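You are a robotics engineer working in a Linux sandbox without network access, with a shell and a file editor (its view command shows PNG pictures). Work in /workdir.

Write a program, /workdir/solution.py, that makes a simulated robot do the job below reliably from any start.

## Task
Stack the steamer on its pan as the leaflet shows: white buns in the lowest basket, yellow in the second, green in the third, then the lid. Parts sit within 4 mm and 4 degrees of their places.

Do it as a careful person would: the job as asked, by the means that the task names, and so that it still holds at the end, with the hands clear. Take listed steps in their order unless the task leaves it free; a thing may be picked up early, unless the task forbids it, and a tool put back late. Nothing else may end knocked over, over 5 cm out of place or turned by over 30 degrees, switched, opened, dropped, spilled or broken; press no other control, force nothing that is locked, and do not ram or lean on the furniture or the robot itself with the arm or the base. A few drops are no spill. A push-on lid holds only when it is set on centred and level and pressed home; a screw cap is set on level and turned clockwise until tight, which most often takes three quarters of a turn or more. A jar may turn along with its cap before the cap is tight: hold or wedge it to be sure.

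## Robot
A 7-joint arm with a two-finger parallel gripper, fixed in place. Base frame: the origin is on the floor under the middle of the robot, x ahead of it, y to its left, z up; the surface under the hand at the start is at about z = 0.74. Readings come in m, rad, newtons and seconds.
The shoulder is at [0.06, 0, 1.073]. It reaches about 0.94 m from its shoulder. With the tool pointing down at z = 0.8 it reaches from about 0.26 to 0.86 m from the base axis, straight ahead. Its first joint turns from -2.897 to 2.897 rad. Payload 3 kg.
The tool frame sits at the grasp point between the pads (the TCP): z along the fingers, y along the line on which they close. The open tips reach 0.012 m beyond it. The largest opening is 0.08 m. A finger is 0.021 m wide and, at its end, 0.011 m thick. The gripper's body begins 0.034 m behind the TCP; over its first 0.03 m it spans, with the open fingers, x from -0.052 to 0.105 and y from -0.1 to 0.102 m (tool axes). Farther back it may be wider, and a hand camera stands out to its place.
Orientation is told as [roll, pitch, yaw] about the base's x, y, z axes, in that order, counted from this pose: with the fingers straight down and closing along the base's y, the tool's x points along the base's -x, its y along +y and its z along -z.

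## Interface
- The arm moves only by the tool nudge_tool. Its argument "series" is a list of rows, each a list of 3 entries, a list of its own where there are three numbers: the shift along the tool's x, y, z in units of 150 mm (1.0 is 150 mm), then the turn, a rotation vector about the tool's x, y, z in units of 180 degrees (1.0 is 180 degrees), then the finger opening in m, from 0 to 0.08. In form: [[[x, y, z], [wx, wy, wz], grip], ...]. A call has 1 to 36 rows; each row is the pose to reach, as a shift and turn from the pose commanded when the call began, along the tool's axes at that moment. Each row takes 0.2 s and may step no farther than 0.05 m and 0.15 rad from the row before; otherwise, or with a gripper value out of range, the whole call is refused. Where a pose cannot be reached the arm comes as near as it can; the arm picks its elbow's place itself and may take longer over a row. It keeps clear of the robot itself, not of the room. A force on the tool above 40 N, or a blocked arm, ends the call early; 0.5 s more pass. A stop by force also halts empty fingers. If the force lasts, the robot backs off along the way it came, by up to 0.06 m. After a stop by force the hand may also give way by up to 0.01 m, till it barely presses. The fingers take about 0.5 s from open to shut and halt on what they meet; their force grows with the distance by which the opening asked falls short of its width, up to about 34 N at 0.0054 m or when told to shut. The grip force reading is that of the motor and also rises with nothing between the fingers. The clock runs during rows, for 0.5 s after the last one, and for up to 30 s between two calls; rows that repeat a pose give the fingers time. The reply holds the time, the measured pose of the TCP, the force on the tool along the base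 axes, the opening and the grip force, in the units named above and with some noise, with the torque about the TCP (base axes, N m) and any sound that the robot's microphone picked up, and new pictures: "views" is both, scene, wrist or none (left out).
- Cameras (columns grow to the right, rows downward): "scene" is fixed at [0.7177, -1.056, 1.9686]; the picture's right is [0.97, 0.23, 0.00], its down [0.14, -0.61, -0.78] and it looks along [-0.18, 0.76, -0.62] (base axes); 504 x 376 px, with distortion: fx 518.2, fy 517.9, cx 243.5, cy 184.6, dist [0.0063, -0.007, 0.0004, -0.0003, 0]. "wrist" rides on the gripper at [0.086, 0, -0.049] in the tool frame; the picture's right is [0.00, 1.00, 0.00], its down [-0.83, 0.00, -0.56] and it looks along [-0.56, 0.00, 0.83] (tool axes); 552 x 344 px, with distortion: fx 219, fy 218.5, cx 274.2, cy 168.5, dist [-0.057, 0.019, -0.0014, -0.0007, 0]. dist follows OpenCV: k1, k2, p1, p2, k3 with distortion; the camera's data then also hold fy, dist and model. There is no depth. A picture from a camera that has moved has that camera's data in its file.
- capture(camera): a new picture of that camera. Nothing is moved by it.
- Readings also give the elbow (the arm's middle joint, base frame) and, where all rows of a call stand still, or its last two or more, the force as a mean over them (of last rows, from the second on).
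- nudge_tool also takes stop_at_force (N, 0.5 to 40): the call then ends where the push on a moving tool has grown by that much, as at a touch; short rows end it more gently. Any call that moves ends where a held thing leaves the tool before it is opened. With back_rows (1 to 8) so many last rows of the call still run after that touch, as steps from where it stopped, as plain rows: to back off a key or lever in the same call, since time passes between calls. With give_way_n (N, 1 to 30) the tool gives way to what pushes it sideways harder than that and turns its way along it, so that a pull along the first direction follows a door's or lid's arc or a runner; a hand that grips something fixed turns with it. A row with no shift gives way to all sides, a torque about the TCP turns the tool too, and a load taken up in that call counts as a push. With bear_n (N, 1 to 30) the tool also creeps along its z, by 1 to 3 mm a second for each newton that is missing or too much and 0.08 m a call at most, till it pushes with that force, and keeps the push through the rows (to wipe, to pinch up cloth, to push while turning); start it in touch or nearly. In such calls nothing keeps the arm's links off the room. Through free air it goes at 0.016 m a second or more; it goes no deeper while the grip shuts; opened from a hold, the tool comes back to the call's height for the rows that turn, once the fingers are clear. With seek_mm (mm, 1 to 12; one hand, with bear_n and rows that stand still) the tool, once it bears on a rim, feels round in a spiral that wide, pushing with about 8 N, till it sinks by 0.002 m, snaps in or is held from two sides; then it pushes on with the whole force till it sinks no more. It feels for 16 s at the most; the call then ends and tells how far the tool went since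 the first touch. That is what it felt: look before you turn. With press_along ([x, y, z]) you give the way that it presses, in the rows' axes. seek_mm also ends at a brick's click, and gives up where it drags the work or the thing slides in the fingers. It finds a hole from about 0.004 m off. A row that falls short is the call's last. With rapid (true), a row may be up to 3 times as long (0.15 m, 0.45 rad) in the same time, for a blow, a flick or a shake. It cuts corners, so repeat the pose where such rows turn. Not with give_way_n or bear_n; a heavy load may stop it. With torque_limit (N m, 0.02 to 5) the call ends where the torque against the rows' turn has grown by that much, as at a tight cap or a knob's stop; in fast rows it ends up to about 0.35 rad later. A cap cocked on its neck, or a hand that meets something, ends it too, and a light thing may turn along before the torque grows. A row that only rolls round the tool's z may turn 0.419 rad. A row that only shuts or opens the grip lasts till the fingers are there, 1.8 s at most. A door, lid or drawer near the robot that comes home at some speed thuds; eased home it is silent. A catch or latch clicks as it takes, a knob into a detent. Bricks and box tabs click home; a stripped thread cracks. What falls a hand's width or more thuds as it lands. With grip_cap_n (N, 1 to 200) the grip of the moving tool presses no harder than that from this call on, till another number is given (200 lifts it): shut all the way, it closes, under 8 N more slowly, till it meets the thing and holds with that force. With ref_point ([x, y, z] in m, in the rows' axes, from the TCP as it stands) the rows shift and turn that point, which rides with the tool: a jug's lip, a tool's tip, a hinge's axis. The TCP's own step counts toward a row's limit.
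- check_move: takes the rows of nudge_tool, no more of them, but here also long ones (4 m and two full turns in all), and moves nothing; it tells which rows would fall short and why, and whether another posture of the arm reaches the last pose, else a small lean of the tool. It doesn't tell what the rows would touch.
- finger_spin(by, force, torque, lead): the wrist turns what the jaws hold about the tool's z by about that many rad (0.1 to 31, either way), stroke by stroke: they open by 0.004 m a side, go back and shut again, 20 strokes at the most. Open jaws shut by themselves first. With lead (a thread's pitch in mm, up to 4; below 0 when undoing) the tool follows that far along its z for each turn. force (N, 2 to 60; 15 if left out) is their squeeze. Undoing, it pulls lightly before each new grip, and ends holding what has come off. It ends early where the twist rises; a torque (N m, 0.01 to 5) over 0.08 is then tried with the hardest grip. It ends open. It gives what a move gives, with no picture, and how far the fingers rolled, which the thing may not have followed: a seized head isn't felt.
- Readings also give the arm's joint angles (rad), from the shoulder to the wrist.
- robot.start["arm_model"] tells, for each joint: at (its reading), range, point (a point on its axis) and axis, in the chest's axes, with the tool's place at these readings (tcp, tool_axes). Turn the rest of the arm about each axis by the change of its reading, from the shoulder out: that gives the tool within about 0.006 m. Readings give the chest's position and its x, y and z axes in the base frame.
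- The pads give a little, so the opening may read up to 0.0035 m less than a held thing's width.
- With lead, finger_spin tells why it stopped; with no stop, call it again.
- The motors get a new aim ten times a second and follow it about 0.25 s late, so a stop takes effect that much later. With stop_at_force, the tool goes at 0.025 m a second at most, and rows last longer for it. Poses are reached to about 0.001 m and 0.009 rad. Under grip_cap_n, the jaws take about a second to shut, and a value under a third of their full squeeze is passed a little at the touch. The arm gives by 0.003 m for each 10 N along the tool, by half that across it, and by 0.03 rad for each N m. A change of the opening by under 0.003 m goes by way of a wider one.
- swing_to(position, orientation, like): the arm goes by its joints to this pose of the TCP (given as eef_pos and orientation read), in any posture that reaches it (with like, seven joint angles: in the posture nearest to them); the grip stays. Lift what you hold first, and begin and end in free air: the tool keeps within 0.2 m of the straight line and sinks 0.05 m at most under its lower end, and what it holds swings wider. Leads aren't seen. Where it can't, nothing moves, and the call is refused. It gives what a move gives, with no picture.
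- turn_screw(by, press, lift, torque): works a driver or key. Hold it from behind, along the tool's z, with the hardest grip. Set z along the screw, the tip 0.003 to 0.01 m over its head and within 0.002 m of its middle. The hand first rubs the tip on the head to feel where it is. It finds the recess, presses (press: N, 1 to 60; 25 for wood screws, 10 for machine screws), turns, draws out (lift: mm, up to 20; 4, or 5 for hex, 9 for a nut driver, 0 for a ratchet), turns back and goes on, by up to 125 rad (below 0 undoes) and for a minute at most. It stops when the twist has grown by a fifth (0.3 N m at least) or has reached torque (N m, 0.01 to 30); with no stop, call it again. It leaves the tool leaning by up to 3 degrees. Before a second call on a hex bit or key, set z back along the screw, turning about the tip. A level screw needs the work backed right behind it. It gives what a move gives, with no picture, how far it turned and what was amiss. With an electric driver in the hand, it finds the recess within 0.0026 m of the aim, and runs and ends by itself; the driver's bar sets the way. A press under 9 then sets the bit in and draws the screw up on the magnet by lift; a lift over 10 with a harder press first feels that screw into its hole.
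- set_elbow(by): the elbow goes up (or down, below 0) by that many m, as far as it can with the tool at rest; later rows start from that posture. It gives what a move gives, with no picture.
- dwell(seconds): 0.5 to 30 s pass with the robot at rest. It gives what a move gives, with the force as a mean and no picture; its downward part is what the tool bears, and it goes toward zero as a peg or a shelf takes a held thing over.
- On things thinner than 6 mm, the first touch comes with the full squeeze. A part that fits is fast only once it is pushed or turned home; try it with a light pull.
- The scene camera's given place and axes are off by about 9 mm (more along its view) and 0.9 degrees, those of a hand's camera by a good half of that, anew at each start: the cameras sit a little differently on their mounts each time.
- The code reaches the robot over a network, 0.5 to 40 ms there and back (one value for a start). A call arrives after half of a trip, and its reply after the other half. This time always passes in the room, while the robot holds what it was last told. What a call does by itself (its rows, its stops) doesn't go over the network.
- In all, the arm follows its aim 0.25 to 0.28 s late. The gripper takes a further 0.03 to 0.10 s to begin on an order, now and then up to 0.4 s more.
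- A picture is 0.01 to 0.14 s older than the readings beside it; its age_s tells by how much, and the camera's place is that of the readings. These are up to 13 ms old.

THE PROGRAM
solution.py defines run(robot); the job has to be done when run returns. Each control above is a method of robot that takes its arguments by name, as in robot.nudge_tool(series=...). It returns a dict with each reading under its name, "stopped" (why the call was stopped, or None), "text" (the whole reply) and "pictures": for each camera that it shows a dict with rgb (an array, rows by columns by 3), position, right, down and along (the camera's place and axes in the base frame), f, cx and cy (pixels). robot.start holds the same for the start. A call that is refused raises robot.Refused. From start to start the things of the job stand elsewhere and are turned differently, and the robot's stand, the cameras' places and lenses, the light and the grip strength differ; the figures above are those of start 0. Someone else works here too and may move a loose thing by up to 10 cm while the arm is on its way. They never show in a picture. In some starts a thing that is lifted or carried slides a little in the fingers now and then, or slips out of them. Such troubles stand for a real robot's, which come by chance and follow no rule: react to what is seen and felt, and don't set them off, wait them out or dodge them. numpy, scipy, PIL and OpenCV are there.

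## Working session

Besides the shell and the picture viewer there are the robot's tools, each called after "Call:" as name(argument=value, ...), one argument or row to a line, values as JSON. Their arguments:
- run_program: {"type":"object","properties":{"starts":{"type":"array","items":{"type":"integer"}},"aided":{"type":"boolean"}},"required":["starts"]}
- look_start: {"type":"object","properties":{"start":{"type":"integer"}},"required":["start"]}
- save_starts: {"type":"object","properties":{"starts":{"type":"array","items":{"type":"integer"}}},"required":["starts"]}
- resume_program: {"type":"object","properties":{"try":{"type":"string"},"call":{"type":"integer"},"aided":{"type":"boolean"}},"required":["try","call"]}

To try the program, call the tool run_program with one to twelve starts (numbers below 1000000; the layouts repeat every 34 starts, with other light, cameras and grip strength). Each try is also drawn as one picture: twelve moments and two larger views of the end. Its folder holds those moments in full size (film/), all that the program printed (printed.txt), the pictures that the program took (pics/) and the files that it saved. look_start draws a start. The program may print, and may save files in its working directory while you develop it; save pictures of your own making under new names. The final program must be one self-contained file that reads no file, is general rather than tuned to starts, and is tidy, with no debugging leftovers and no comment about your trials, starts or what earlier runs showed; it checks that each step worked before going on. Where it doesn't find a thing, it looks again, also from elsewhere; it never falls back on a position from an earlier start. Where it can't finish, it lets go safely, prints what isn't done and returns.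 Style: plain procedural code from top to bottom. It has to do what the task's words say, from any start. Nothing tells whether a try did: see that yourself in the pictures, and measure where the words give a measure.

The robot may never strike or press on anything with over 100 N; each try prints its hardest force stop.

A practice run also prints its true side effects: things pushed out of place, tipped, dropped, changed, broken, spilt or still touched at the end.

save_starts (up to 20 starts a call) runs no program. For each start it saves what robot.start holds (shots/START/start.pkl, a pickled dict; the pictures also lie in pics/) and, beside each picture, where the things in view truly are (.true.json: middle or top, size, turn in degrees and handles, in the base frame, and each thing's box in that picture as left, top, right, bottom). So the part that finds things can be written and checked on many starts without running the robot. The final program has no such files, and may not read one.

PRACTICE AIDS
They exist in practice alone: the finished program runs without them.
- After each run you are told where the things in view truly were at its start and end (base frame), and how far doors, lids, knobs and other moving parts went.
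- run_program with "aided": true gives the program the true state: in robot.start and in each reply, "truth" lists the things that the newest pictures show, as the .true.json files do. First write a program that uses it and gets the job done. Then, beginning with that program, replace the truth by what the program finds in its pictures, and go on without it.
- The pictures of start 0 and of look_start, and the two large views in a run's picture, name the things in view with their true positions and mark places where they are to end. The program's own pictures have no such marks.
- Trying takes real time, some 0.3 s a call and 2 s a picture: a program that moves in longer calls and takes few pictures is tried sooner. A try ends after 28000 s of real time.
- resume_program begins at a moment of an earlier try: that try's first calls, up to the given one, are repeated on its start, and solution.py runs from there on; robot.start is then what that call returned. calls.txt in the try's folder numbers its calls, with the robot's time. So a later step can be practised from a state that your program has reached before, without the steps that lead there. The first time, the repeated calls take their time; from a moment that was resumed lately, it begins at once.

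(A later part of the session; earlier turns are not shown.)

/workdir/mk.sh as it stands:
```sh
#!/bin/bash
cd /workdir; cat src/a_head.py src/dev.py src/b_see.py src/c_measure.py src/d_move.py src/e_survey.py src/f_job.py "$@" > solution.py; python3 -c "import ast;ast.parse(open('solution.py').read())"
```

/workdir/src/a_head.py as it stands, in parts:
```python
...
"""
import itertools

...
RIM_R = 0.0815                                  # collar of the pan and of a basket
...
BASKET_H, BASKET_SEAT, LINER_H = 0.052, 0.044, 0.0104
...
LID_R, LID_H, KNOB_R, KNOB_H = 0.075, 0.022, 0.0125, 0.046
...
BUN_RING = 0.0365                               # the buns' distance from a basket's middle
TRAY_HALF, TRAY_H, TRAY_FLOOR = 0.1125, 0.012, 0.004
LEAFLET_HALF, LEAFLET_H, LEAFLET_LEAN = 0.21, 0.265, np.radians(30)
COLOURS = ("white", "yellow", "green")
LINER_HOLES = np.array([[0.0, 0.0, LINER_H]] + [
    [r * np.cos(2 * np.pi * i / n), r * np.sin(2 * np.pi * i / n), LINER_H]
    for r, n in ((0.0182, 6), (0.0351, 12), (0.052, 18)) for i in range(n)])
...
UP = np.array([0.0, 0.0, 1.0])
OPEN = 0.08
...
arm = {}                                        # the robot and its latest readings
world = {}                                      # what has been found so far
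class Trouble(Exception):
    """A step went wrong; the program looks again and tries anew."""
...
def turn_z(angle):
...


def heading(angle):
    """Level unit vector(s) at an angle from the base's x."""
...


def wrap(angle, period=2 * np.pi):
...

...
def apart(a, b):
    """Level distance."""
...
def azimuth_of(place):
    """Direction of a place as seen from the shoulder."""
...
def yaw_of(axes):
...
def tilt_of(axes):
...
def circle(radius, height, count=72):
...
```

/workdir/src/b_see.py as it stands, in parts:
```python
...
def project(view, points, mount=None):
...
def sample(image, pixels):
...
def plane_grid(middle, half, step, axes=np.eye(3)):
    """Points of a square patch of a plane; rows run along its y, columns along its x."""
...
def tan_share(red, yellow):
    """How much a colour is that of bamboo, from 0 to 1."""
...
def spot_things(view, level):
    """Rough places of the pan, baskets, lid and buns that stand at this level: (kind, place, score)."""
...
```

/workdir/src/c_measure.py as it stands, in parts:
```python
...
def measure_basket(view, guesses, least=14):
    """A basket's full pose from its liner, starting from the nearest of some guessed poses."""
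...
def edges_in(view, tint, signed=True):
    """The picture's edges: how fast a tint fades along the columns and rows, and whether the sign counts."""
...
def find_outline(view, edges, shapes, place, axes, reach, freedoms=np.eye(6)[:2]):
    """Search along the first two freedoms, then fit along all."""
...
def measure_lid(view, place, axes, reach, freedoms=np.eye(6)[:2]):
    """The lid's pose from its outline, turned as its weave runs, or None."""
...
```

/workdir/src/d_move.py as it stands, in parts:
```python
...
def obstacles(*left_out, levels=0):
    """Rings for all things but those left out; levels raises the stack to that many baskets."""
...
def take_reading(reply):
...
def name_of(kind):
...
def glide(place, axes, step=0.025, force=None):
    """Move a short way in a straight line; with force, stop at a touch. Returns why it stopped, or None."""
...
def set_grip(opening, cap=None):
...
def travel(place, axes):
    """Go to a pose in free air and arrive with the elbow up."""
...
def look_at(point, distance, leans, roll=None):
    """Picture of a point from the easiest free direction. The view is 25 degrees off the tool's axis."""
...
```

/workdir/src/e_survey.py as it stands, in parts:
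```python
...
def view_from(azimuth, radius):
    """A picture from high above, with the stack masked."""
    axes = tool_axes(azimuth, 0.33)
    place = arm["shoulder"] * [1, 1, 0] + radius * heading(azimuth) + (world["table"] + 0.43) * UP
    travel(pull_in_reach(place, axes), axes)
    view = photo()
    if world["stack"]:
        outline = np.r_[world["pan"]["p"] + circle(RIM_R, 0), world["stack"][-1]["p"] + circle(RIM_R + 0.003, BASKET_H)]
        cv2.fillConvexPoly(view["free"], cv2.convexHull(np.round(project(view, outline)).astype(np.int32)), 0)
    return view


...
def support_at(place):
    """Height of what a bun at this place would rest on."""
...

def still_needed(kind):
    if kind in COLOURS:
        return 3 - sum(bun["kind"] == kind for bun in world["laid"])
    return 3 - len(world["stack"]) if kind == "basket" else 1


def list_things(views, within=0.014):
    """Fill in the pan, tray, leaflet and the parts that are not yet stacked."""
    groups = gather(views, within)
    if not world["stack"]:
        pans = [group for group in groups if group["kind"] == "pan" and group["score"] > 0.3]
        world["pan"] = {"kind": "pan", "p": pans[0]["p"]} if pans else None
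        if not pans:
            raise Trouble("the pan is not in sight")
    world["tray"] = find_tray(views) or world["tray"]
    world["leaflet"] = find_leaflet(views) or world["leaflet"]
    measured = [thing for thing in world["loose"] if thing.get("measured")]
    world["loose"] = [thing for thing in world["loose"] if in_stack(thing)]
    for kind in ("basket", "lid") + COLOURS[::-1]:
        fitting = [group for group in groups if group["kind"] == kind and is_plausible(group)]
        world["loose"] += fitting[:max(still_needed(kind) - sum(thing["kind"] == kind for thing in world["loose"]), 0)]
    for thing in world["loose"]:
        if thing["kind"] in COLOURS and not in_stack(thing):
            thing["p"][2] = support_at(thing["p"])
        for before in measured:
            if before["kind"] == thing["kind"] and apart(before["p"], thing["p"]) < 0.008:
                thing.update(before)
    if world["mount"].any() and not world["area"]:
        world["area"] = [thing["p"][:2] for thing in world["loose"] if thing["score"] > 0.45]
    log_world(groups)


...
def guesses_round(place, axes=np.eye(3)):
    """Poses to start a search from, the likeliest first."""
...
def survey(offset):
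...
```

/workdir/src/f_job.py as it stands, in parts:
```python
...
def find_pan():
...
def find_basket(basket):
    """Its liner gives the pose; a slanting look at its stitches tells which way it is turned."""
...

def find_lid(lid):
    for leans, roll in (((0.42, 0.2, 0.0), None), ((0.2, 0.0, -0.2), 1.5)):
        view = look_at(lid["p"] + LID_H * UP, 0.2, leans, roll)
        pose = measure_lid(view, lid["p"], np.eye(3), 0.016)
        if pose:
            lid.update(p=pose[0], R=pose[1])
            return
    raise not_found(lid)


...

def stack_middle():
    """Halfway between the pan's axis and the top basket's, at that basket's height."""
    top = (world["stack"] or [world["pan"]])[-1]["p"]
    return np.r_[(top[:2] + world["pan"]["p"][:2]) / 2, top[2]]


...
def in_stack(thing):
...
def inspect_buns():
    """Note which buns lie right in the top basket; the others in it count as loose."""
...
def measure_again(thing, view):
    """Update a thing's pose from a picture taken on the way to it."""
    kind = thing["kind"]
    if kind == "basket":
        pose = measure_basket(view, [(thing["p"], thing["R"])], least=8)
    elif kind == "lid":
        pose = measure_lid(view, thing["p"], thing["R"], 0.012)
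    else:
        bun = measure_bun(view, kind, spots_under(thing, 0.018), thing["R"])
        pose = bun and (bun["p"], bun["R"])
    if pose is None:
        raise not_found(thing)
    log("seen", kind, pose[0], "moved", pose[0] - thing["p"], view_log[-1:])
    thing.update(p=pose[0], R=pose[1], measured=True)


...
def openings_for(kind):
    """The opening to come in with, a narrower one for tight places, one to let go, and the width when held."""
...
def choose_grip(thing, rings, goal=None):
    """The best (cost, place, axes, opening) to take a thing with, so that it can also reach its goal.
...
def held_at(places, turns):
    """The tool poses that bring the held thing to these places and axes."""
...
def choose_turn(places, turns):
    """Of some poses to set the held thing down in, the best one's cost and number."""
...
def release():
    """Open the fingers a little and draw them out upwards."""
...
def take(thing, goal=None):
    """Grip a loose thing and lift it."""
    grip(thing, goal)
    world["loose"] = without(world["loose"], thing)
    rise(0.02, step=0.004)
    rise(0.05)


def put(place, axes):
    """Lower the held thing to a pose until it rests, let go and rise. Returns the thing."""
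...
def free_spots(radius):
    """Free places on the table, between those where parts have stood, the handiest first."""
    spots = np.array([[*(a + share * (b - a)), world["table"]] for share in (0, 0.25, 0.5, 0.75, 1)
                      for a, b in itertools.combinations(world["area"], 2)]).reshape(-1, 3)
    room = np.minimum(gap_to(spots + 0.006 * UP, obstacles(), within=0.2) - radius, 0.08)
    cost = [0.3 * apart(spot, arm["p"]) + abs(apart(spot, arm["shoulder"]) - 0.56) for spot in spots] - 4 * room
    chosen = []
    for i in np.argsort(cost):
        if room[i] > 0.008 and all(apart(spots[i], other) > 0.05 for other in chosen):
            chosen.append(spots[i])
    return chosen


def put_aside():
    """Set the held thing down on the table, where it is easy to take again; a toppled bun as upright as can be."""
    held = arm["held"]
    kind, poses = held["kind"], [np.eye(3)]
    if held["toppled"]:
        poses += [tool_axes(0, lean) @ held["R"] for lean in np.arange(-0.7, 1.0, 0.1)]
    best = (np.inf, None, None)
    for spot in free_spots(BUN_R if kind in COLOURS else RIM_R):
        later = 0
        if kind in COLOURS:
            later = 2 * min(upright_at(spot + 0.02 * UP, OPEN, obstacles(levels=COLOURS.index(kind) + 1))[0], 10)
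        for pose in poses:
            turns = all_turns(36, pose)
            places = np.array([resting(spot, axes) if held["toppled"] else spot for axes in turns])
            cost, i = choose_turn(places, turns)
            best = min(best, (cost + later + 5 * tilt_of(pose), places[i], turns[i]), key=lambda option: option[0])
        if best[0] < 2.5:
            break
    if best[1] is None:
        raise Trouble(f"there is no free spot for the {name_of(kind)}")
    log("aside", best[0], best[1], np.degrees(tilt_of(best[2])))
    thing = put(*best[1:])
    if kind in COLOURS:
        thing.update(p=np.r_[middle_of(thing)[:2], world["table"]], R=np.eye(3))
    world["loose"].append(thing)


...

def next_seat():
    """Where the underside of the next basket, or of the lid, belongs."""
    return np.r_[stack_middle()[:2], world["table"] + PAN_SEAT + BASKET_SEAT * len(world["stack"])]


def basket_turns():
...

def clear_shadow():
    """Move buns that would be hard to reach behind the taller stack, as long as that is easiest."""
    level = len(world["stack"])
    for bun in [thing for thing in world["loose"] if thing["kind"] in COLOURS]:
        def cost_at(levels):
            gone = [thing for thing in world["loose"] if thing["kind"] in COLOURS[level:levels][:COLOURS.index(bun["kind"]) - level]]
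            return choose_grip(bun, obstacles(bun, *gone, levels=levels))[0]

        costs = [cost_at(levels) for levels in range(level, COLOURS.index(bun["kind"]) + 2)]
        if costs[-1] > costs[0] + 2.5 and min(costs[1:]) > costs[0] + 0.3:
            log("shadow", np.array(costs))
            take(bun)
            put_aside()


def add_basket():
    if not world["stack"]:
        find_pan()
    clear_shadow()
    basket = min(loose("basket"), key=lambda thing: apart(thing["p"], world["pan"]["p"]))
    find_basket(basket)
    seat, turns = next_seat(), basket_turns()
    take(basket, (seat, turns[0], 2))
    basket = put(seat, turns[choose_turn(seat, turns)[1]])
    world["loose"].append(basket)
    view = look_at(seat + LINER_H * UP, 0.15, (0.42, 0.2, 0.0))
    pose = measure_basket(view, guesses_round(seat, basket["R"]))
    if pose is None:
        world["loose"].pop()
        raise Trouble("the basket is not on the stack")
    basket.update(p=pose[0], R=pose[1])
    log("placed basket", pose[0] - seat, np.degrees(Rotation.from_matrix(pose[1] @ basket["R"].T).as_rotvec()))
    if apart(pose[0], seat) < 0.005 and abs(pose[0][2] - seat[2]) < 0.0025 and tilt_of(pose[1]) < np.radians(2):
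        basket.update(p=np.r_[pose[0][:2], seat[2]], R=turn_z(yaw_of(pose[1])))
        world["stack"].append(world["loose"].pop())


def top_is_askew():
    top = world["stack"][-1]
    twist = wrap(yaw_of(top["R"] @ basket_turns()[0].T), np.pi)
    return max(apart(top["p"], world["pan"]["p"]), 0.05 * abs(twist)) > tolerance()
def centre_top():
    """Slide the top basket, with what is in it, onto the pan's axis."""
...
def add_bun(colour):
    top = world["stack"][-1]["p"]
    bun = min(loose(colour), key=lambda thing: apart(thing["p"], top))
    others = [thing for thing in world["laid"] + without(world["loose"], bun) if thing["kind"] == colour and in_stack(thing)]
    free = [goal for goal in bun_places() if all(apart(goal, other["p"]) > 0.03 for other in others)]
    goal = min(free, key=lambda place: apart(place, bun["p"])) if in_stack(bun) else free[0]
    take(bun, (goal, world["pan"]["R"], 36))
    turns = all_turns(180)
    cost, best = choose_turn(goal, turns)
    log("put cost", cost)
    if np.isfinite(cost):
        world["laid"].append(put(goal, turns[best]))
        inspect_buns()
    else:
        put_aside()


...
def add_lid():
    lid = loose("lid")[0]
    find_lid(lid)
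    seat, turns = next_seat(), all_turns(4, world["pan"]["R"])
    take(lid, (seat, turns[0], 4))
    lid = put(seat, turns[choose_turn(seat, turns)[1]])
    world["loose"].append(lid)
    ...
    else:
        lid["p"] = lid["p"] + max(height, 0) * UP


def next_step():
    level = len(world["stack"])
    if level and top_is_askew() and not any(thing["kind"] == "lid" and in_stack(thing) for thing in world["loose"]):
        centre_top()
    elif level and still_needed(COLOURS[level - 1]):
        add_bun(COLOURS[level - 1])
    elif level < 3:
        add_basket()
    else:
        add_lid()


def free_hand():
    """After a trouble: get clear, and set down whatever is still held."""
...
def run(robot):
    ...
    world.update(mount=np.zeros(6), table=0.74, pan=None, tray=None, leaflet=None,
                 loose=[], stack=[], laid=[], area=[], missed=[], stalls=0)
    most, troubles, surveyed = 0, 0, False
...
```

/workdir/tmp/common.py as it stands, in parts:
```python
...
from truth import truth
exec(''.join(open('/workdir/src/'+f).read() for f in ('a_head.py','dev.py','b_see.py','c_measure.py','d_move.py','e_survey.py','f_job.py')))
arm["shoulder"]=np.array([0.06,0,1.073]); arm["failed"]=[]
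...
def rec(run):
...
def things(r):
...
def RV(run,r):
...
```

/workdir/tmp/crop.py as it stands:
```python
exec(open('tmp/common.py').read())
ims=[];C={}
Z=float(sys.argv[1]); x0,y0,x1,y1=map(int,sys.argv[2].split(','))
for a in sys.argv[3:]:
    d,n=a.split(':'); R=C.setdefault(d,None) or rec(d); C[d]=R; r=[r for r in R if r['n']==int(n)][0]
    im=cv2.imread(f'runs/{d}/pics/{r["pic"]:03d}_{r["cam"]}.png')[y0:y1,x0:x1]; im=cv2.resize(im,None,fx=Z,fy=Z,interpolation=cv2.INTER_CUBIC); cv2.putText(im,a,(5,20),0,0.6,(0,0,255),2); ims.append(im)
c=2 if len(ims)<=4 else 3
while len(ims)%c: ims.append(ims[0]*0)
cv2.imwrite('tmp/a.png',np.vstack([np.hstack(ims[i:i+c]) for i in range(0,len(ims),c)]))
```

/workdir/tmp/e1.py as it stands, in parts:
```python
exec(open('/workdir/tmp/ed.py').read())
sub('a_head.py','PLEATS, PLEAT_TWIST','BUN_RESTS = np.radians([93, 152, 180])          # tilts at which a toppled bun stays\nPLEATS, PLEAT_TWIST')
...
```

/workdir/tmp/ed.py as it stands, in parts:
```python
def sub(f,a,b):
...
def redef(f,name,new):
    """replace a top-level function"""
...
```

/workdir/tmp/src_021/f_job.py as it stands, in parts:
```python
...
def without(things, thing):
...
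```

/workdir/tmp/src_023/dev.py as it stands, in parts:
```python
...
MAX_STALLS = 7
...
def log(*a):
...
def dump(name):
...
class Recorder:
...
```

```bash
cd /workdir; cat > tmp/acc.py <<'E'
"""last true poses of the parts of each try against their places"""
exec(open('/workdir/tmp/common.py').read())
for run in sorted(d.split('/')[-1] for p in sys.argv[1:] for d in glob.glob(f'/workdir/runs/{p}*')):
    R=rec(run); pan=None; last={}; pan0=None
    for r in R:
        for t in things(r):
            c=np.array(t['centre'])
            if t['name']=='steamer pan': pan=t; pan0=pan0 or t
    if pan is None: continue
    P=np.array(pan['centre']); ax=turn_z(np.radians(pan['yaw']+90)); ax=ax if ax[:,0]@P>0 else ax@turn_z(np.pi)
    for r in R:
        for t in things(r):
            c=np.array(t['centre']); lv=round((c[2]-.828)/.044)
            if apart(c,P)<.06 and abs(c[2]-.828-.044*lv)<.004 and lv>=0:
                if t['name'].endswith('bun'):
                    G=P+circle(BUN_RING,0,3)@ax.T; i=int(np.argmin([apart(c,g) for g in G])); last[lv,'bun',i]=(t['name'][0],round(1000*apart(c,G[i]),1),t.get('tilt',0),r['n'])
                elif 'basket' in t['name']: last[lv,'b',0]=('B',round(1000*apart(c,P),1),round(wrap(t['yaw']-pan['yaw'],180)),r['n'])
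                elif 'lid' in t['name']: last[lv,'l',0]=('L',round(1000*apart(c,P),1),round(wrap(t['yaw']-pan['yaw'],90)),r['n'])
    print(run,'pan moved',round(1000*apart(P,pan0['centre']),1),' '.join(f"{v[0]}{v[1]}"+(f"/{v[2]}" if v[2] else '') for k,v in sorted(last.items())))
E
python3 tmp/acc.py 031; for s in 65 77 80 83 97; do echo == $s; grep -E "TROUBLE|REFUSED|SHORT|centring|shadow|aside|placed|held|lid \[|path" runs/031_start$s/log.txt | cut -c1-130 | sed 's/  */ /g'; done
```

```text
031_start65 pan moved 0.0 B0.0 w0.3 w0.6 w1.8 B1.0 y0.8 y0.6 y1.3 B1.4 g0.3 g0.6 g2.0 B1.0 g0.8 g0.5 g0.6 L1.4 L1.4
031_start70 pan moved 0.0 B1.4 w0.6 w1.3 w1.3 B0.0 y2.0 y2.1 y1.2 B0.0 y1.5/1 y1.3/1 y1.3
031_start77 pan moved 0.0 B1.0/-1 w0.9 w0.4 w0.1 B1.0 y0.7 y1.0 y1.1 B0.0 g0.4 g1.2 g0.9 B0.0 g0.4 g0.6 g0.9 L0.0/-1 L0.0/-1
031_start80 pan moved 0.0 B1.0 w0.6 w0.6 w0.8 B1.0 y1.2 y1.8 y0.8 B1.0 g0.6 g0.4 g0.7 B1.0 g0.6 g0.4 g0.7/1 L1.0 L1.0
031_start83 pan moved 0.0 B0.0 w0.6 w0.5 w0.2 B1.0/1 y0.7 y0.5 y0.2 B1.0/1 g0.8 g1.3 g2.3 B0.0/1 g0.8/1 g0.5 g0.2 L1.4/1 L1.0/1
031_start97 pan moved 0.0 B0.0 w0.3 w0.5 w0.6 B1.4 y1.7 y0.6 y0.6 B0.0 g1.2 g2.3 g0.6 B0.0 g1.2 g2.3 g0.9 L1.0 L1.0
== 65
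[122] #67 held basket [ 0.0002 -0.0003 0.0005] [-0.4934 -0.123 0.0555]
[139] #78 placed basket [ 0.0004 -0. 0.0002] [0. 0. 0.]
[241] #147 aside 2.1314 [ 0.6538 -0.1219 0.74 ] 0.0
[294] #180 shadow [3.0808 6.9262]
[320] #193 aside 3.5015 [0.4065 0.3072 0.74 ] 0.0
[366] #224 held basket [ 0.0007 -0.0004 0.0006] [ 0.2167 -0.3864 0.1845]
[383] #235 placed basket [-0.0001 0.0007 -0.0002] [0. 0. 0.]
[529] #334 held basket [-0.0002 -0.0003 0.0007] [ 0.3011 -0.2501 -0.0124]
[546] #345 placed basket [ 0.0009 0.0006 -0.0001] [0. 0. 0.]
[564] #357 aside 1.7838 [0.5202 0.3237 0.74 ] 0.0
[705] #450 lid [0.7069 0.2367 0.74 ] 0.0 1.0
[711] #455 lid [0.7066 0.2373 0.74 ] 0.0 1.0
[711] #455 seen lid [0.7066 0.2373 0.74 ] moved [-0.0002 0.0006 0. ] [(1.0, 0.54)]
[725] #464 lid [0.5519 0.0857 0.9987] 0.3535 0.8361
[725] #464 held lid [ 0.0006 0.0002 -0. ] [ 0.0129 0.0725 -0.2503]
[742] #475 lid [0.5524 0.0857 0.934 ] 0.0 0.7917
[752] #480 SHORT [-0.0014 -0.0026 0.0015] t: 751.9
[753] #481 SHORT [-0.0014 -0.0025 0.0014] t: 753.4
[753] #481 placed lid [0.0002 0.0003 0. ] -0.25 -0.0001
== 77
[122] #67 held basket [ 0.0002 -0.0003 0.0002] [ 0.2354 0.0571 -0.1086]
[141] #78 placed basket [-0. -0.0001 -0.0001] [0. 0. 0.]
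[306] #187 held basket [0.0001 0.0004 0.0005] [-0.4996 0.408 0.0003]
[323] #198 placed basket [-0.0005 0.0008 0. ] [0. 0. 0.]
[382] #239 stopped the held thing left the tool; the commanded pose is now the measured one [0.2874 0.3889 0.9452] [-0.9, 0.8, 1.4
[382] #239 TROUBLE the yellow bun slipped out
[404] #257 SHORT [ 0.0029 -0.001 -0.0003] t: 403.5
[440] #277 stopped stopped in row 7: the held thing left the tool; the commanded pose is now the measured one [0.2915 0.3956 0.899
[440] #277 TROUBLE the yellow bun slipped out
[586] #377 held basket [-0.0004 0.0006 0.0069] [ 0.7658 -0.0783 0.0811]
[602] #388 placed basket [0.0005 0.0002 0.0001] [0. 0. 0.]
[703] #455 aside 2.1787 [0.0856 0.5676 0.74 ] 0.0
[762] #494 lid [0.2824 0.617 0.74 ] 0.0 1.0
[766] #497 lid [0.2822 0.617 0.74 ] 0.0 1.0
[766] #497 seen lid [0.2822 0.617 0.74 ] moved [-0.0002 -0. 0. ] [(1.0, 0.53)]
[780] #506 lid [0.2899 0.3982 0.9964] 0.4063 0.8833
[780] #506 held lid [ 0. -0. 0.003] [-0.0517 -0.0606 0.75 ]
[796] #517 lid [0.2904 0.399 0.934 ] 0.0 0.7222
[808] #523 placed lid [0.0007 0.0003 0. ] -0.25 -0.0002
== 80
[117] #65 held basket [-0.0001 -0.0004 0.0005] [ 0.3876 0.171 -0.0578]
[134] #76 placed basket [-0.0002 0.0005 0. ] [0. 0. 0.]
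[290] #173 held basket [-0.0003 -0.0002 0.0006] [ 0.0592 -0.4261 -0.0117]
[307] #184 placed basket [-0.0003 -0.0001 -0.0003] [0. 0. 0.]
[455] #290 held basket [ 0.0001 -0.0005 0.0008] [ 0.4758 -0.275 0.0408]
[471] #301 placed basket [-0.0001 0.0003 0. ] [0. 0. 0.]
[587] #380 lid [0.227 0.6092 0.7401] 0.0 1.0
[593] #385 lid [0.2269 0.6093 0.7401] 0.0 1.0
[593] #385 seen lid [0.2269 0.6093 0.7401] moved [-0.0001 0.0001 0. ] [(0.92, 0.46)]
[608] #394 lid [0.2322 0.3859 0.9988] 0.3935 0.9167
[608] #394 held lid [ 0.0003 -0. 0. ] [-0.1841 0.0327 -0.25 ]
[624] #405 lid [0.2321 0.3857 0.9341] 0.0 0.7639
[636] #411 placed lid [-0.0003 -0.0003 0. ] -0.25 -0.0001
== 83
[121] #64 held basket [ 0.0002 -0.0003 0.0008] [-0.3893 0.1011 0.0639]
[138] #75 placed basket [ 0.0002 -0.0001 0. ] [0. 0. 0.]
[293] #172 held basket [0.0003 0.0004 0.0002] [ 0.4628 -0.0766 0.0607]
[310] #183 placed basket [ 0.0001 -0.0001 -0. ] [0. 0. 0.]
[465] #284 held basket [ 0.0001 -0.0004 0.0005] [ 0.1109 -0.2464 -0.0107]
[482] #295 placed basket [ 0.0002 -0.0002 -0.0001] [0. 0. 0.]
[599] #374 lid [ 0.6048 -0.2064 0.74 ] 0.0 1.0
[601] #377 lid [ 0.6048 -0.2064 0.74 ] 0.0 1.0
[601] #377 seen lid [ 0.6048 -0.2064 0.74 ] moved [ 0. -0. 0.] [(0.99, 0.53)]
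[616] #386 lid [ 0.3802 -0.1936 0.999 ] 0.3975 0.9333
[616] #386 held lid [0.0003 0.0002 0.0001] [ 0.1693 0.0297 -0.2505]
[632] #397 lid [ 0.3804 -0.1931 0.934 ] 0.0 0.9028
[643] #403 placed lid [0.0003 0.0004 0. ] 0.25 0.0001
== 97
[123] #67 held basket [-0.0001 -0.0003 0.0002] [-0.3239 -0.0928 0.0503]
[140] #78 placed basket [-0.0002 -0.0001 0.0003] [0. 0. 0.]
[335] #196 held basket [ 0.0006 -0.0005 0.0001] [-0.119 0.3242 0.0346]
[352] #207 placed basket [0.0004 0.0006 0.0003] [0. 0. 0.]
[508] #305 held basket [-0.0003 0.0003 0.0003] [0.5559 0.115 0.1135]
[525] #316 placed basket [ 0.0001 -0.0001 0.0002] [0. 0. 0.]
[658] #404 lid [0.4282 0.5836 0.7399] 0.0 1.0
[663] #407 lid [0.4285 0.584 0.7399] 0.0 1.0
[663] #407 seen lid [0.4285 0.584 0.7399] moved [0.0004 0.0005 0. ] [(1.0, 0.49)]
[678] #416 lid [0.2801 0.4255 0.9989] 0.4394 0.8
[678] #416 held lid [0.0002 0.0002 0. ] [0.0876 0.2415 0.2495]
[695] #427 lid [0.2796 0.4248 0.9339] 0.0 0.6667
[706] #433 placed lid [-0.0009 -0.0003 0. ] -0.25 0.0
```

Call:
look_start(
  start=83,
)

```text
t: 0.0
eef_pos: [0.3768, -0.2498, 1.0017]
orientation: [0.0, 0.0, 0.0]
contact_force: [-0.8, 0.4, 0.2]
wrist_torque: [0.01, -0.01, -0.02]
grip_width: 0.0798
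grip_force: 0.0
joint angles: [-0.644, -0.342, -0.024, 2.628, -0.01, 0.855, -0.66]
elbow: [0.0351, 0.0153, 1.4005]
chest position: [0.0, -0.0002, 1.073]
chest axes: [[1.0, 0.0004, 0.0], [-0.0004, 1.0, 0.0], [0.0, 0.0, 1.0]]
pictures: runs/032_start83/pics/000_scene.png, runs/032_start83/pics/000_wrist.png
```

```bash
cd /workdir; cat > tmp/t32.py <<'E'
exec(open('/workdir/tmp/common.py').read())
L=[]
for run in sorted(d.split('/')[-1] for p in sys.argv[1:] for d in glob.glob(f'/workdir/runs/{p}*')):
    for r in rec(run):
        if r['name']=='capture' and r['cam']=='wrist' and ('find_lid' in r['by'] or ('add_lid' in r['by'] and 'grip' in r['by'])):
            T=[t for t in things(r) if 'lid' in t['name']]
            if not T: continue
            v=RV(run,r); p=np.array(T[0]['centre'])-.023*UP; out=[]
            for shape in ([np.r_[circle(LID_R, 0), circle(LID_R, LID_H)]],[circle(LID_R,LID_H)],[np.r_[circle(LID_R, .011), circle(LID_R, LID_H)]]):
              for F in (2,5):
                q,R,s=find_outline(v,edges_in(v,'yellow'),shape,p+[.003,-.002,0],np.eye(3),.016,np.eye(6)[:F]); out.append(f"{((q-p)*1000).round(1)} {np.degrees(tilt_of(R)):.0f} {s:.2f}")
            print(run[4:],r['n'],round(p[2],2),' | '.join(out).replace('  ',' '))
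            if p[2]>.8: L.append(f"{run}:{r['n']}")
print(' '.join(L))
E
python3 tmp/t32.py 031
```

```text
start65 450 0.74 [ 0.9 -0.3 0. ] 0 1.00 | [ 0.9 -0.3 -0.4] 1 1.00 | [ 0.9 -0.3 0. ] 0 1.00 | [ 0.9 -0.3 -0.4] 1 1.00 | [ 0.9 -0.3 0. ] 0 1.00 | [ 0.9 -0.3 -0.4] 1 1.00
start65 455 0.74 [0.6 0.3 0. ] 0 0.99 | [ 0.6 0.3 -0.2] 0 0.99 | [0.4 0.2 0. ] 0 1.00 | [ 0.5 0.2 -0.2] 0 1.00 | [0.6 0.3 0. ] 0 1.00 | [ 0.6 0.3 -0.1] 0 1.00
start65 475 0.93 [-0.6 -0.3 0. ] 0 0.76 | [0.1 0.2 2.3] 3 1.00 | [-0.6 -0.3 0. ] 0 0.76 | [0.1 0.2 2.3] 3 1.00 | [-0.6 -0.3 0. ] 0 0.76 | [0.1 0.2 2.3] 3 1.00
start77 494 0.74 [0.4 0. 0. ] 0 1.00 | [0.5 0.2 0.1] 2 1.00 | [0.4 0. 0. ] 0 1.00 | [0.5 0.2 0.1] 2 1.00 | [0.4 0. 0. ] 0 1.00 | [0.5 0.2 0.1] 2 1.00
start77 497 0.74 [0.1 0. 0. ] 0 1.00 | [0.1 0. 0.1] 0 1.00 | [ 0.3 -0.1 0. ] 0 1.00 | [ 0.3 -0.1 0. ] 0 1.00 | [ 0.2 -0.  0. ] 0 1.00 | [ 0.2 -0.  0.1] 0 1.00
start77 517 0.93 [ 0.4 -0.1 0. ] 0 0.75 | [-0.3 0.4 2.2] 3 1.00 | [ 0.4 -0.1 0. ] 0 0.75 | [-0.3 0.4 2.2] 3 1.00 | [ 0.4 -0.1 0. ] 0 0.75 | [-0.3 0.4 2.2] 3 1.00
start80 380 0.74 [-0.1 0.2 0. ] 0 1.00 | [-0.2 0.1 -0. ] 2 1.00 | [-0.1 0.2 0. ] 0 1.00 | [-0.2 0.1 -0. ] 2 1.00 | [-0.1 0.2 0. ] 0 1.00 | [-0.2 0.1 -0. ] 2 1.00
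start80 385 0.74 [-0.1 0.3 0. ] 0 1.00 | [-0.1 0.3 -0.1] 0 1.00 | [-0.1 0.3 0. ] 0 1.00 | [-0.1 0.3 -0.1] 0 1.00 | [-0.1 0.3 0. ] 0 1.00 | [-0.1 0.3 -0.1] 0 1.00
start80 405 0.93 [ 0.1 -0.4 0. ] 0 0.75 | [0.1 0.8 2.1] 5 1.00 | [ 0.1 -0.4 0. ] 0 0.75 | [0.1 0.8 2.1] 5 1.00 | [ 0.1 -0.4 0. ] 0 0.75 | [0.1 0.8 2.1] 5 1.00
start83 374 0.74 [-0.2 -0.4 0. ] 0 1.00 | [-0.1 -0.1 -0.3] 2 1.00 | [-0.2 -0.4 0. ] 0 1.00 | [-0.1 -0.1 -0.3] 2 1.00 | [-0.2 -0.4 0. ] 0 1.00 | [-0.1 -0.1 -0.3] 2 1.00
start83 377 0.74 [-0.2 -0.4 0. ] 0 1.00 | [-0.3 -0.4 -0.1] 0 1.00 | [-0.2 -0.3 0. ] 0 1.00 | [-0.2 -0.3 -0.1] 0 1.00 | [-0.2 -0.3 0. ] 0 1.00 | [-0.2 -0.3 -0.1] 0 1.00
start83 397 0.93 [1.5 0.9 0. ] 0 0.79 | [ 1.4 -0.1 2.4] 5 1.00 | [1.5 0.9 0. ] 0 0.79 | [ 1.4 -0.1 2.4] 5 1.00 | [1.5 0.9 0. ] 0 0.79 | [ 1.4 -0.1 2.4] 5 1.00
start97 404 0.74 [ 0.1 -0.4 0. ] 0 1.00 | [ 0. -0.4 -0.3] 2 1.00 | [ 0.1 -0.4 0. ] 0 1.00 | [ 0. -0.4 -0.3] 2 1.00 | [ 0.1 -0.4 0. ] 0 1.00 | [ 0. -0.4 -0.3] 2 1.00
start97 407 0.74 [0.5 0. 0. ] 0 1.00 | [ 0.5 -0.  0.1] 0 1.00 | [ 0.3 -0.  0. ] 0 1.00 | [ 0.4 -0. -0. ] 0 1.00 | [0.4 0. 0. ] 0 1.00 | [ 0.4 -0.  0.1] 0 1.00
start97 427 0.93 [-0.4 1.  0. ] 0 0.67 | [0.5 1.4 2.4] 4 1.00 | [-0.4 1.  0. ] 0 0.67 | [0.5 1.4 2.4] 4 1.00 | [-0.4 1.  0. ] 0 0.67 | [0.5 1.4 2.4] 4 1.00
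031_start65:475 031_start77:517 031_start80:405 031_start83:397 031_start97:427
```

```bash
cd /workdir; python3 tmp/crop.py 2 130,0,430,260 031_start65:475 031_start97:427; python3 - <<'E'
import cv2,numpy as np
a=cv2.imread('/workdir/tmp/a.png'); b=cv2.imread('/workdir/runs/032_start83/pics/000_scene.png'); c=cv2.imread('/workdir/runs/032_start83/pics/000_wrist.png')
b=cv2.resize(b,(600,int(b.shape[0]*600/b.shape[1]))); c=cv2.resize(c,(600,int(c.shape[0]*600/c.shape[1]))); c=np.vstack([c,np.zeros((b.shape[0]-c.shape[0],600,3),np.uint8)])
cv2.imwrite('/workdir/tmp/a.png',np.vstack([a,np.hstack([b,c])]))
E
ls runs/032_start83/pics; cat runs/032_start83/pics/*true* 2>/dev/null | head -c 1500
```

```text
000_scene.json
000_scene.png
000_wrist.json
000_wrist.png
```

View /workdir/tmp/a.png

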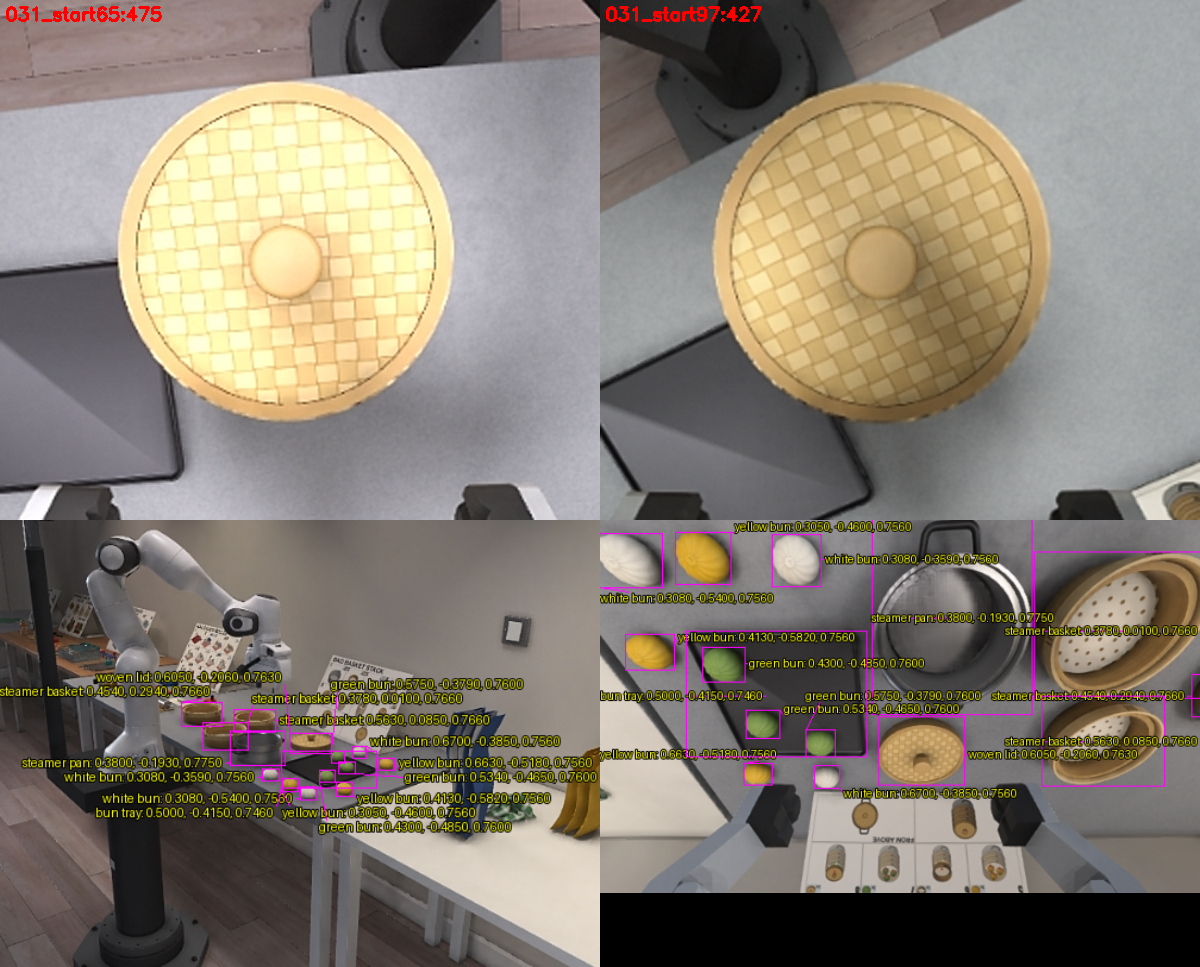

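```bash
cd /workdir; cp -r src tmp/src_031; python3 - <<'E'
exec(open('tmp/ed.py').read())
sub('f_job.py','view = look_at(lid["p"] + LID_H * UP, 0.2, leans, roll)','view = look_at(lid["p"] + LID_H * UP, 0.14, leans, roll)')
sub('f_job.py','''        pose = measure_lid(view, thing["p"], thing["R"], 0.012)
''','''        pose = measure_lid(view, thing["p"], thing["R"], 0.012, np.eye(6)[:5 if in_stack(thing) else 2])
''')
sub('f_job.py','''def stack_middle():''','''def find_stray():
    """The basket or lid that has fallen on the stack, or None."""
    kind, seat, axes = next_kind(), next_seat(), basket_turns()[0]
    view = look_at(seat + LINER_H * UP, 0.2, (0.42, 0.2, 0.0))
    if kind == "basket":
        spotted = [(place, axes) for seen, place, _ in spot_things(view, seat[2]) if seen == kind]
        pose = measure_basket(view, spotted[:1] + guesses_round(seat, axes))
    else:
        pixels = project(view, plane_grid(seat + LID_H * UP, 0.04, 0.004))
        covered = tan_share(sample(view["red"], pixels), sample(view["yellow"], pixels)).mean() > 0.5
        pose = covered and measure_lid(view, seat, axes, 0.04, np.eye(6)[:5])
    log("stray", pose and (pose[0] - seat, np.degrees(tilt_of(pose[1]))))
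    if pose and pose[0][2] > seat[2] - 0.02 and apart(pose[0], seat) < RIM_R:
        return {"kind": kind, "p": pose[0], "R": pose[1]}
    return None


def stack_middle():''')
sub('f_job.py','''    world["loose"] = without(world["loose"], thing)
''','''    world.update(loose=without(world["loose"], thing), laid=without(world["laid"], thing))
''')
sub('f_job.py','''    for i in np.argsort(cost):
        if room[i] > 0.008 and all(apart(spots[i], other) > 0.05 for other in chosen):
            chosen.append(spots[i])
    return chosen
''','''    for i in np.argsort(cost):
        if room[i] > 0.008 and all(apart(spots[i], other) > 0.05 for other in chosen + world["blocked"]):
            chosen.append(spots[i])
    return chosen
''')
sub('f_job.py','''    thing = put(*best[1:])
''','''    world["blocked"].append(best[1])
    thing = put(*best[1:])
    world["blocked"].pop()
''')
sub('f_job.py','''def next_seat():''','''def next_kind():
    """The kind of part that the leaflet asks for next."""
    level = len(world["stack"])
    if level and still_needed(COLOURS[level - 1]):
        return COLOURS[level - 1]
    return "basket" if level < 3 else "lid"


def next_seat():''')
redef('f_job.py','clear_shadow','''
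def clear_shadow():
    """Move buns that lie in a loose basket, or that would be hard to reach behind the taller stack."""
    level = len(world["stack"])
    for bun in [thing for thing in world["loose"] if thing["kind"] in COLOURS]:
        def cost_at(levels):
            used_up = COLOURS[level:min(levels, COLOURS.index(bun["kind"]))]
            gone = [thing for thing in world["loose"] if thing["kind"] in used_up]
            return choose_grip(bun, obstacles(bun, *gone, levels=levels))[0]

        costs = [cost_at(levels) for levels in range(level, COLOURS.index(bun["kind"]) + 2)]
        last_chance = costs[-1] > costs[0] + 2.5 and min(costs[1:]) > costs[0] + 0.3
        if last_chance or support_at(bun["p"]) > world["table"] + TRAY_FLOOR:
            log("shadow", np.array(costs))
            take(bun)
            put_aside()


def make_room(thing):
    """If the fingers have no room round a thing, move the neighbour that is in their way."""
    def has_room(part, *gone):
        return np.isfinite(choose_grip(part, obstacles(part, *gone))[0])

    if has_room(thing):
        return
    in_sight = world["loose"] + [bun for bun in world["laid"] if bun["kind"] == thing["kind"]]
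    for other in sorted(without(in_sight, thing), key=lambda other: apart(other["p"], thing["p"]))[:4]:
        if has_room(thing, other) and has_room(other):
            log("room", other["kind"], other["p"])
            if other["kind"] == "basket":
                find_basket(other)
            take(other)
            put_aside()
            return


def take_off(thing):
    """Move a basket or lid that lies wrongly on the stack to the table, and check the buns under it."""
    take(thing)
    put_aside()
    if world["stack"]:
        inspect_buns()
''')
redef('f_job.py','add_basket','''
def add_basket():
    if not world["stack"]:
        find_pan()
    clear_shadow()
    basket = min(loose("basket"), key=lambda thing: apart(thing["p"], world["pan"]["p"]))
    find_basket(basket)
    make_room(basket)
    seat, turns = next_seat(), basket_turns()
    take(basket, (seat, turns[0], 2))
    basket = put(seat, turns[choose_turn(seat, turns)[1]])
    world["loose"].append(basket)
    view = look_at(seat + LINER_H * UP, 0.15, (0.42, 0.2, 0.0))
    pose = measure_basket(view, guesses_round(seat, basket["R"]))
    if pose is None:
        raise Trouble("the basket is not on the stack")
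    basket.update(p=pose[0], R=pose[1])
    log("placed basket", pose[0] - seat, np.degrees(tilt_of(pose[1])))
    if apart(pose[0], seat) < 0.005 and abs(pose[0][2] - seat[2]) < 0.0025 and tilt_of(pose[1]) < np.radians(2):
        basket.update(p=np.r_[pose[0][:2], seat[2]], R=turn_z(yaw_of(pose[1])))
        world["stack"].append(world["loose"].pop())
    else:
        take_off(basket)
''')
sub('f_job.py','''    others = [thing for thing in world["laid"] + without''','''    make_room(bun)
    others = [thing for thing in world["laid"] + without''')
sub('f_job.py','''    find_lid(lid)
    seat, turns''','''    find_lid(lid)
    make_room(lid)
    seat, turns''')
sub('f_job.py','''        lid["p"] = lid["p"] + max(height, 0) * UP
''','''        lid["p"] = lid["p"] + max(height, 0) * UP
        take_off(lid)
''')
redef('f_job.py','next_step','''
def next_step():
    kind = next_kind()
    if world["stack"] and top_is_askew():
        centre_top()
    elif kind == "basket":
        add_basket()
    elif kind == "lid":
        add_lid()
    else:
        add_bun(kind)
''')
redef('f_job.py','run','''
def recover():
    """After a trouble: free the hand and see what is on the stack."""
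    free_hand()
    if world["pan"] is None or "R" not in world["pan"]:
        return
    stray = None if next_kind() in COLOURS else find_stray()
    world["loose"] = [thing for thing in world["loose"] if thing["kind"] in COLOURS or not in_stack(thing)]
    if stray:
        world["loose"].append(stray)
        take_off(stray)
    elif world["stack"]:
        inspect_buns()


def withdraw():
    """End with an empty hand, well above the work; what is still held is set down on what lies under it."""
    with contextlib.suppress(Trouble, arm["robot"].Refused):
        free_hand()
    with contextlib.suppress(Trouble, arm["robot"].Refused):
        if arm["held"]:
            glide(np.r_[arm["p"][:2], world["table"]], arm["R"], step=0.004, force=3)
            release()
    with contextlib.suppress(Trouble, arm["robot"].Refused):
        view_from(azimuth_of(arm["p"]), 0.49)


def run(robot):
    robot = Recorder(robot)  # dev
    arm.update(robot=robot, grip=OPEN, held=None, failed=[])
    take_reading(robot.start)
    arm["aim"] = (arm["p"], arm["R"])
    arm["shoulder"] = np.array(robot.start["chest position"]) + robot.start["arm_model"]["point"][0]
    world.update(mount=np.zeros(6), table=0.74, pan=None, tray=None, leaflet=None,
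                 loose=[], stack=[], laid=[], area=[], missed=[], blocked=[], stalls=0)
    most, troubles, surveyed = 0, 0, False
    if "RESUME" in globals(): most, troubles, surveyed = RESUME()  # dev
    while still_needed("lid") and world["stalls"] < MAX_STALLS:
        try:
            if not surveyed:
                if troubles:
                    recover()
                survey(offset=np.radians((0, 8, -8)[troubles % 3]))
                surveyed = True
            next_step()
        except (Trouble, robot.Refused) as trouble:
            print(f"Looking again: {trouble}.")
            log("TROUBLE", trouble); dump(f"trouble{troubles}")
            troubles, surveyed = troubles + 1, False
        count = len(world["stack"]) + len(world["laid"])
        world["stalls"] = 0 if count > most else world["stalls"] + 1
        most = max(most, count)
    withdraw()
    missing = [f"{still_needed(kind)} {name_of(kind)}(s)" for kind in KINDS if still_needed(kind)]
    print(f"Not done. Not in place: {', '.join(missing)}." if missing else "The steamer is stacked.")
''')
redef('e_survey.py','still_needed','''
def still_needed(kind):
    return (1 if kind == "lid" else 3) - sum(thing["kind"] == kind for thing in world["stack"] + world["laid"])
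''')
sub('e_survey.py','''    if world["stack"]:
        inspect_buns()
    views''','''    views''')
sub('e_survey.py','''("basket", "lid") + COLOURS[::-1]''','''KINDS''')
sub('a_head.py','''COLOURS = ("white", "yellow", "green")
''','''COLOURS = ("white", "yellow", "green")
KINDS = ("basket", "lid", "green", "yellow", "white")
''')
sub('a_head.py','import itertools','import contextlib\nimport itertools')
E
sed -i 's/missed=\[\], stalls=0)/missed=[], blocked=[], stalls=0)/' tmp/common.py tmp/exph.py; ./mk.sh; python3 tmp/lint.py; cat runs/031_start80/calls.txt | sed -n '282,304p;390,400p' | cut -c1-100; python3 - <<'E'
exec(open('/workdir/tmp/common.py').read())
for r in rec('031_start80'):
    if 60<=r['n']<=70 or 286<=r['n']<=296 or 390<=r['n']<=400: print(r['n'],r['name'],r['by'][1:4],np.round(r['reply'].get('eef_pos',[]),3))
E
```

```text
undefined RESUME in run
unused ['copy', 'run', 'time']
282 443.0 s nudge_tool
283 445.5 s nudge_tool
284 446.8 s nudge_tool
285 448.8 s nudge_tool
286 450.5 s nudge_tool
287 451.6 s swing_to
288 453.8 s swing_to
289 454.8 s dwell
290 454.8 s capture
291 456.6 s nudge_tool
292 458.9 s nudge_tool
293 460.6 s nudge_tool
294 462.1 s nudge_tool
295 463.2 s nudge_tool
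296 465.7 s nudge_tool
297 467.3 s nudge_tool
298 468.8 s nudge_tool
299 470.0 s swing_to
300 471.0 s dwell
301 471.0 s capture
302 473.9 s swing_to
303 475.1 s swing_to
304 476.1 s dwell
390 603.4 s nudge_tool
391 604.7 s swing_to
392 606.7 s swing_to
393 607.7 s dwell
394 607.7 s capture
395 609.6 s nudge_tool
396 611.9 s nudge_tool
397 613.6 s nudge_tool
398 615.2 s nudge_tool
399 616.3 s nudge_tool
400 618.8 s nudge_tool
60 nudge_tool ['glide', 'rise', 'take'] [0.006 0.452 0.799]
61 nudge_tool ['glide', 'rise', 'take'] [0.006 0.452 0.85 ]
62 swing_to ['swing', 'travel', 'put'] [0.006 0.452 0.906]
63 swing_to ['swing', 'travel', 'put'] [0.188 0.444 0.906]
64 dwell ['photo', 'measure_held', 'put'] [0.188 0.444 0.906]
65 capture ['measure_held', 'put', 'add_basket'] []
66 nudge_tool ['glide', 'creep', '<genexpr>'] [0.188 0.445 0.887]
67 nudge_tool ['glide', 'creep', '<genexpr>'] [0.188 0.445 0.854]
68 nudge_tool ['glide', 'creep', '<genexpr>'] [0.188 0.445 0.844]
69 nudge_tool ['glide', 'put', 'add_basket'] [0.188 0.445 0.841]
70 nudge_tool ['set_grip', 'release', 'put'] [0.189 0.444 0.841]
286 nudge_tool ['glide', 'rise', 'take'] [-0.21   0.533  0.85 ]
287 swing_to ['swing', 'travel', 'put'] [-0.21   0.533  0.994]
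288 swing_to ['swing', 'travel', 'put'] [0.27  0.45  0.994]
289 dwell ['photo', 'measure_held', 'put'] [0.27  0.45  0.994]
290 capture ['measure_held', 'put', 'add_basket'] []
291 nudge_tool ['glide', 'creep', '<genexpr>'] [0.269 0.45  0.974]
292 nudge_tool ['glide', 'creep', '<genexpr>'] [0.27  0.45  0.942]
293 nudge_tool ['glide', 'creep', '<genexpr>'] [0.27  0.45  0.932]
294 nudge_tool ['glide', 'put', 'add_basket'] [0.27 0.45 0.93]
295 nudge_tool ['set_grip', 'release', 'put'] [0.27 0.45 0.93]
296 nudge_tool ['glide', 'rise', 'release'] [0.269 0.449 0.953]
390 nudge_tool ['glide', 'rise', 'take'] [0.226 0.61  0.849]
391 swing_to ['swing', 'travel', 'put'] [0.226 0.61  1.038]
392 swing_to ['swing', 'travel', 'put'] [0.232 0.386 1.038]
393 dwell ['photo', 'measure_held', 'put'] [0.232 0.386 1.038]
394 capture ['measure_held', 'put', 'add_lid'] []
395 nudge_tool ['glide', 'creep', '<genexpr>'] [0.232 0.386 1.018]
396 nudge_tool ['glide', 'creep', '<genexpr>'] [0.232 0.386 0.986]
397 nudge_tool ['glide', 'creep', '<genexpr>'] [0.232 0.386 0.976]
398 nudge_tool ['glide', 'put', 'add_lid'] [0.232 0.387 0.973]
399 nudge_tool ['set_grip', 'release', 'put'] [0.232 0.387 0.973]
400 nudge_tool ['glide', 'rise', 'release'] [0.232 0.386 0.998]
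```

```bash
cd /workdir; cat > tmp/inj.py <<'E'


_put = put
PLAN = {}
def put(place, axes):
    if not PLAN:
        rng = np.random.default_rng(int(abs(world["pan"]["p"][0]) * 1e6))
        def off(most): return rng.uniform(0, most) * heading(rng.uniform(0, 6.3))
        PLAN["made"] = 1
        PLAN["basket", int(rng.integers(3))] = (off(0.012), rng.uniform(0.02, 0.065))
        PLAN["lid", 3] = (off(0.012), rng.uniform(0.02, 0.065))
        level = int(rng.integers(3))
        PLAN[COLOURS[level], level + 1, int(rng.integers(1, 4))] = (off(0.02), 0.065)
        log("PLAN", PLAN)
    kind = arm["held"]["kind"]
    key = (kind, len(world["stack"])) + ((still_needed(kind),) if kind in COLOURS else ())
    if key in PLAN and in_stack({"p": place}):
        shift, height = PLAN.pop(key)
        tool, pose = held_at(place, axes)
        travel(tool + 0.065 * UP, pose); glide(tool + shift + height * UP, pose, 0.005)
        arm["held"] = None
        set_grip(openings_for(kind)[0])
        arm["robot"].dwell(seconds=1); arm["robot"].capture(camera="wrist")
        raise Trouble(f"test drop of {kind}")
    return _put(place, axes)
E
./mk.sh tmp/inj.py
```

```text
(no output)
```

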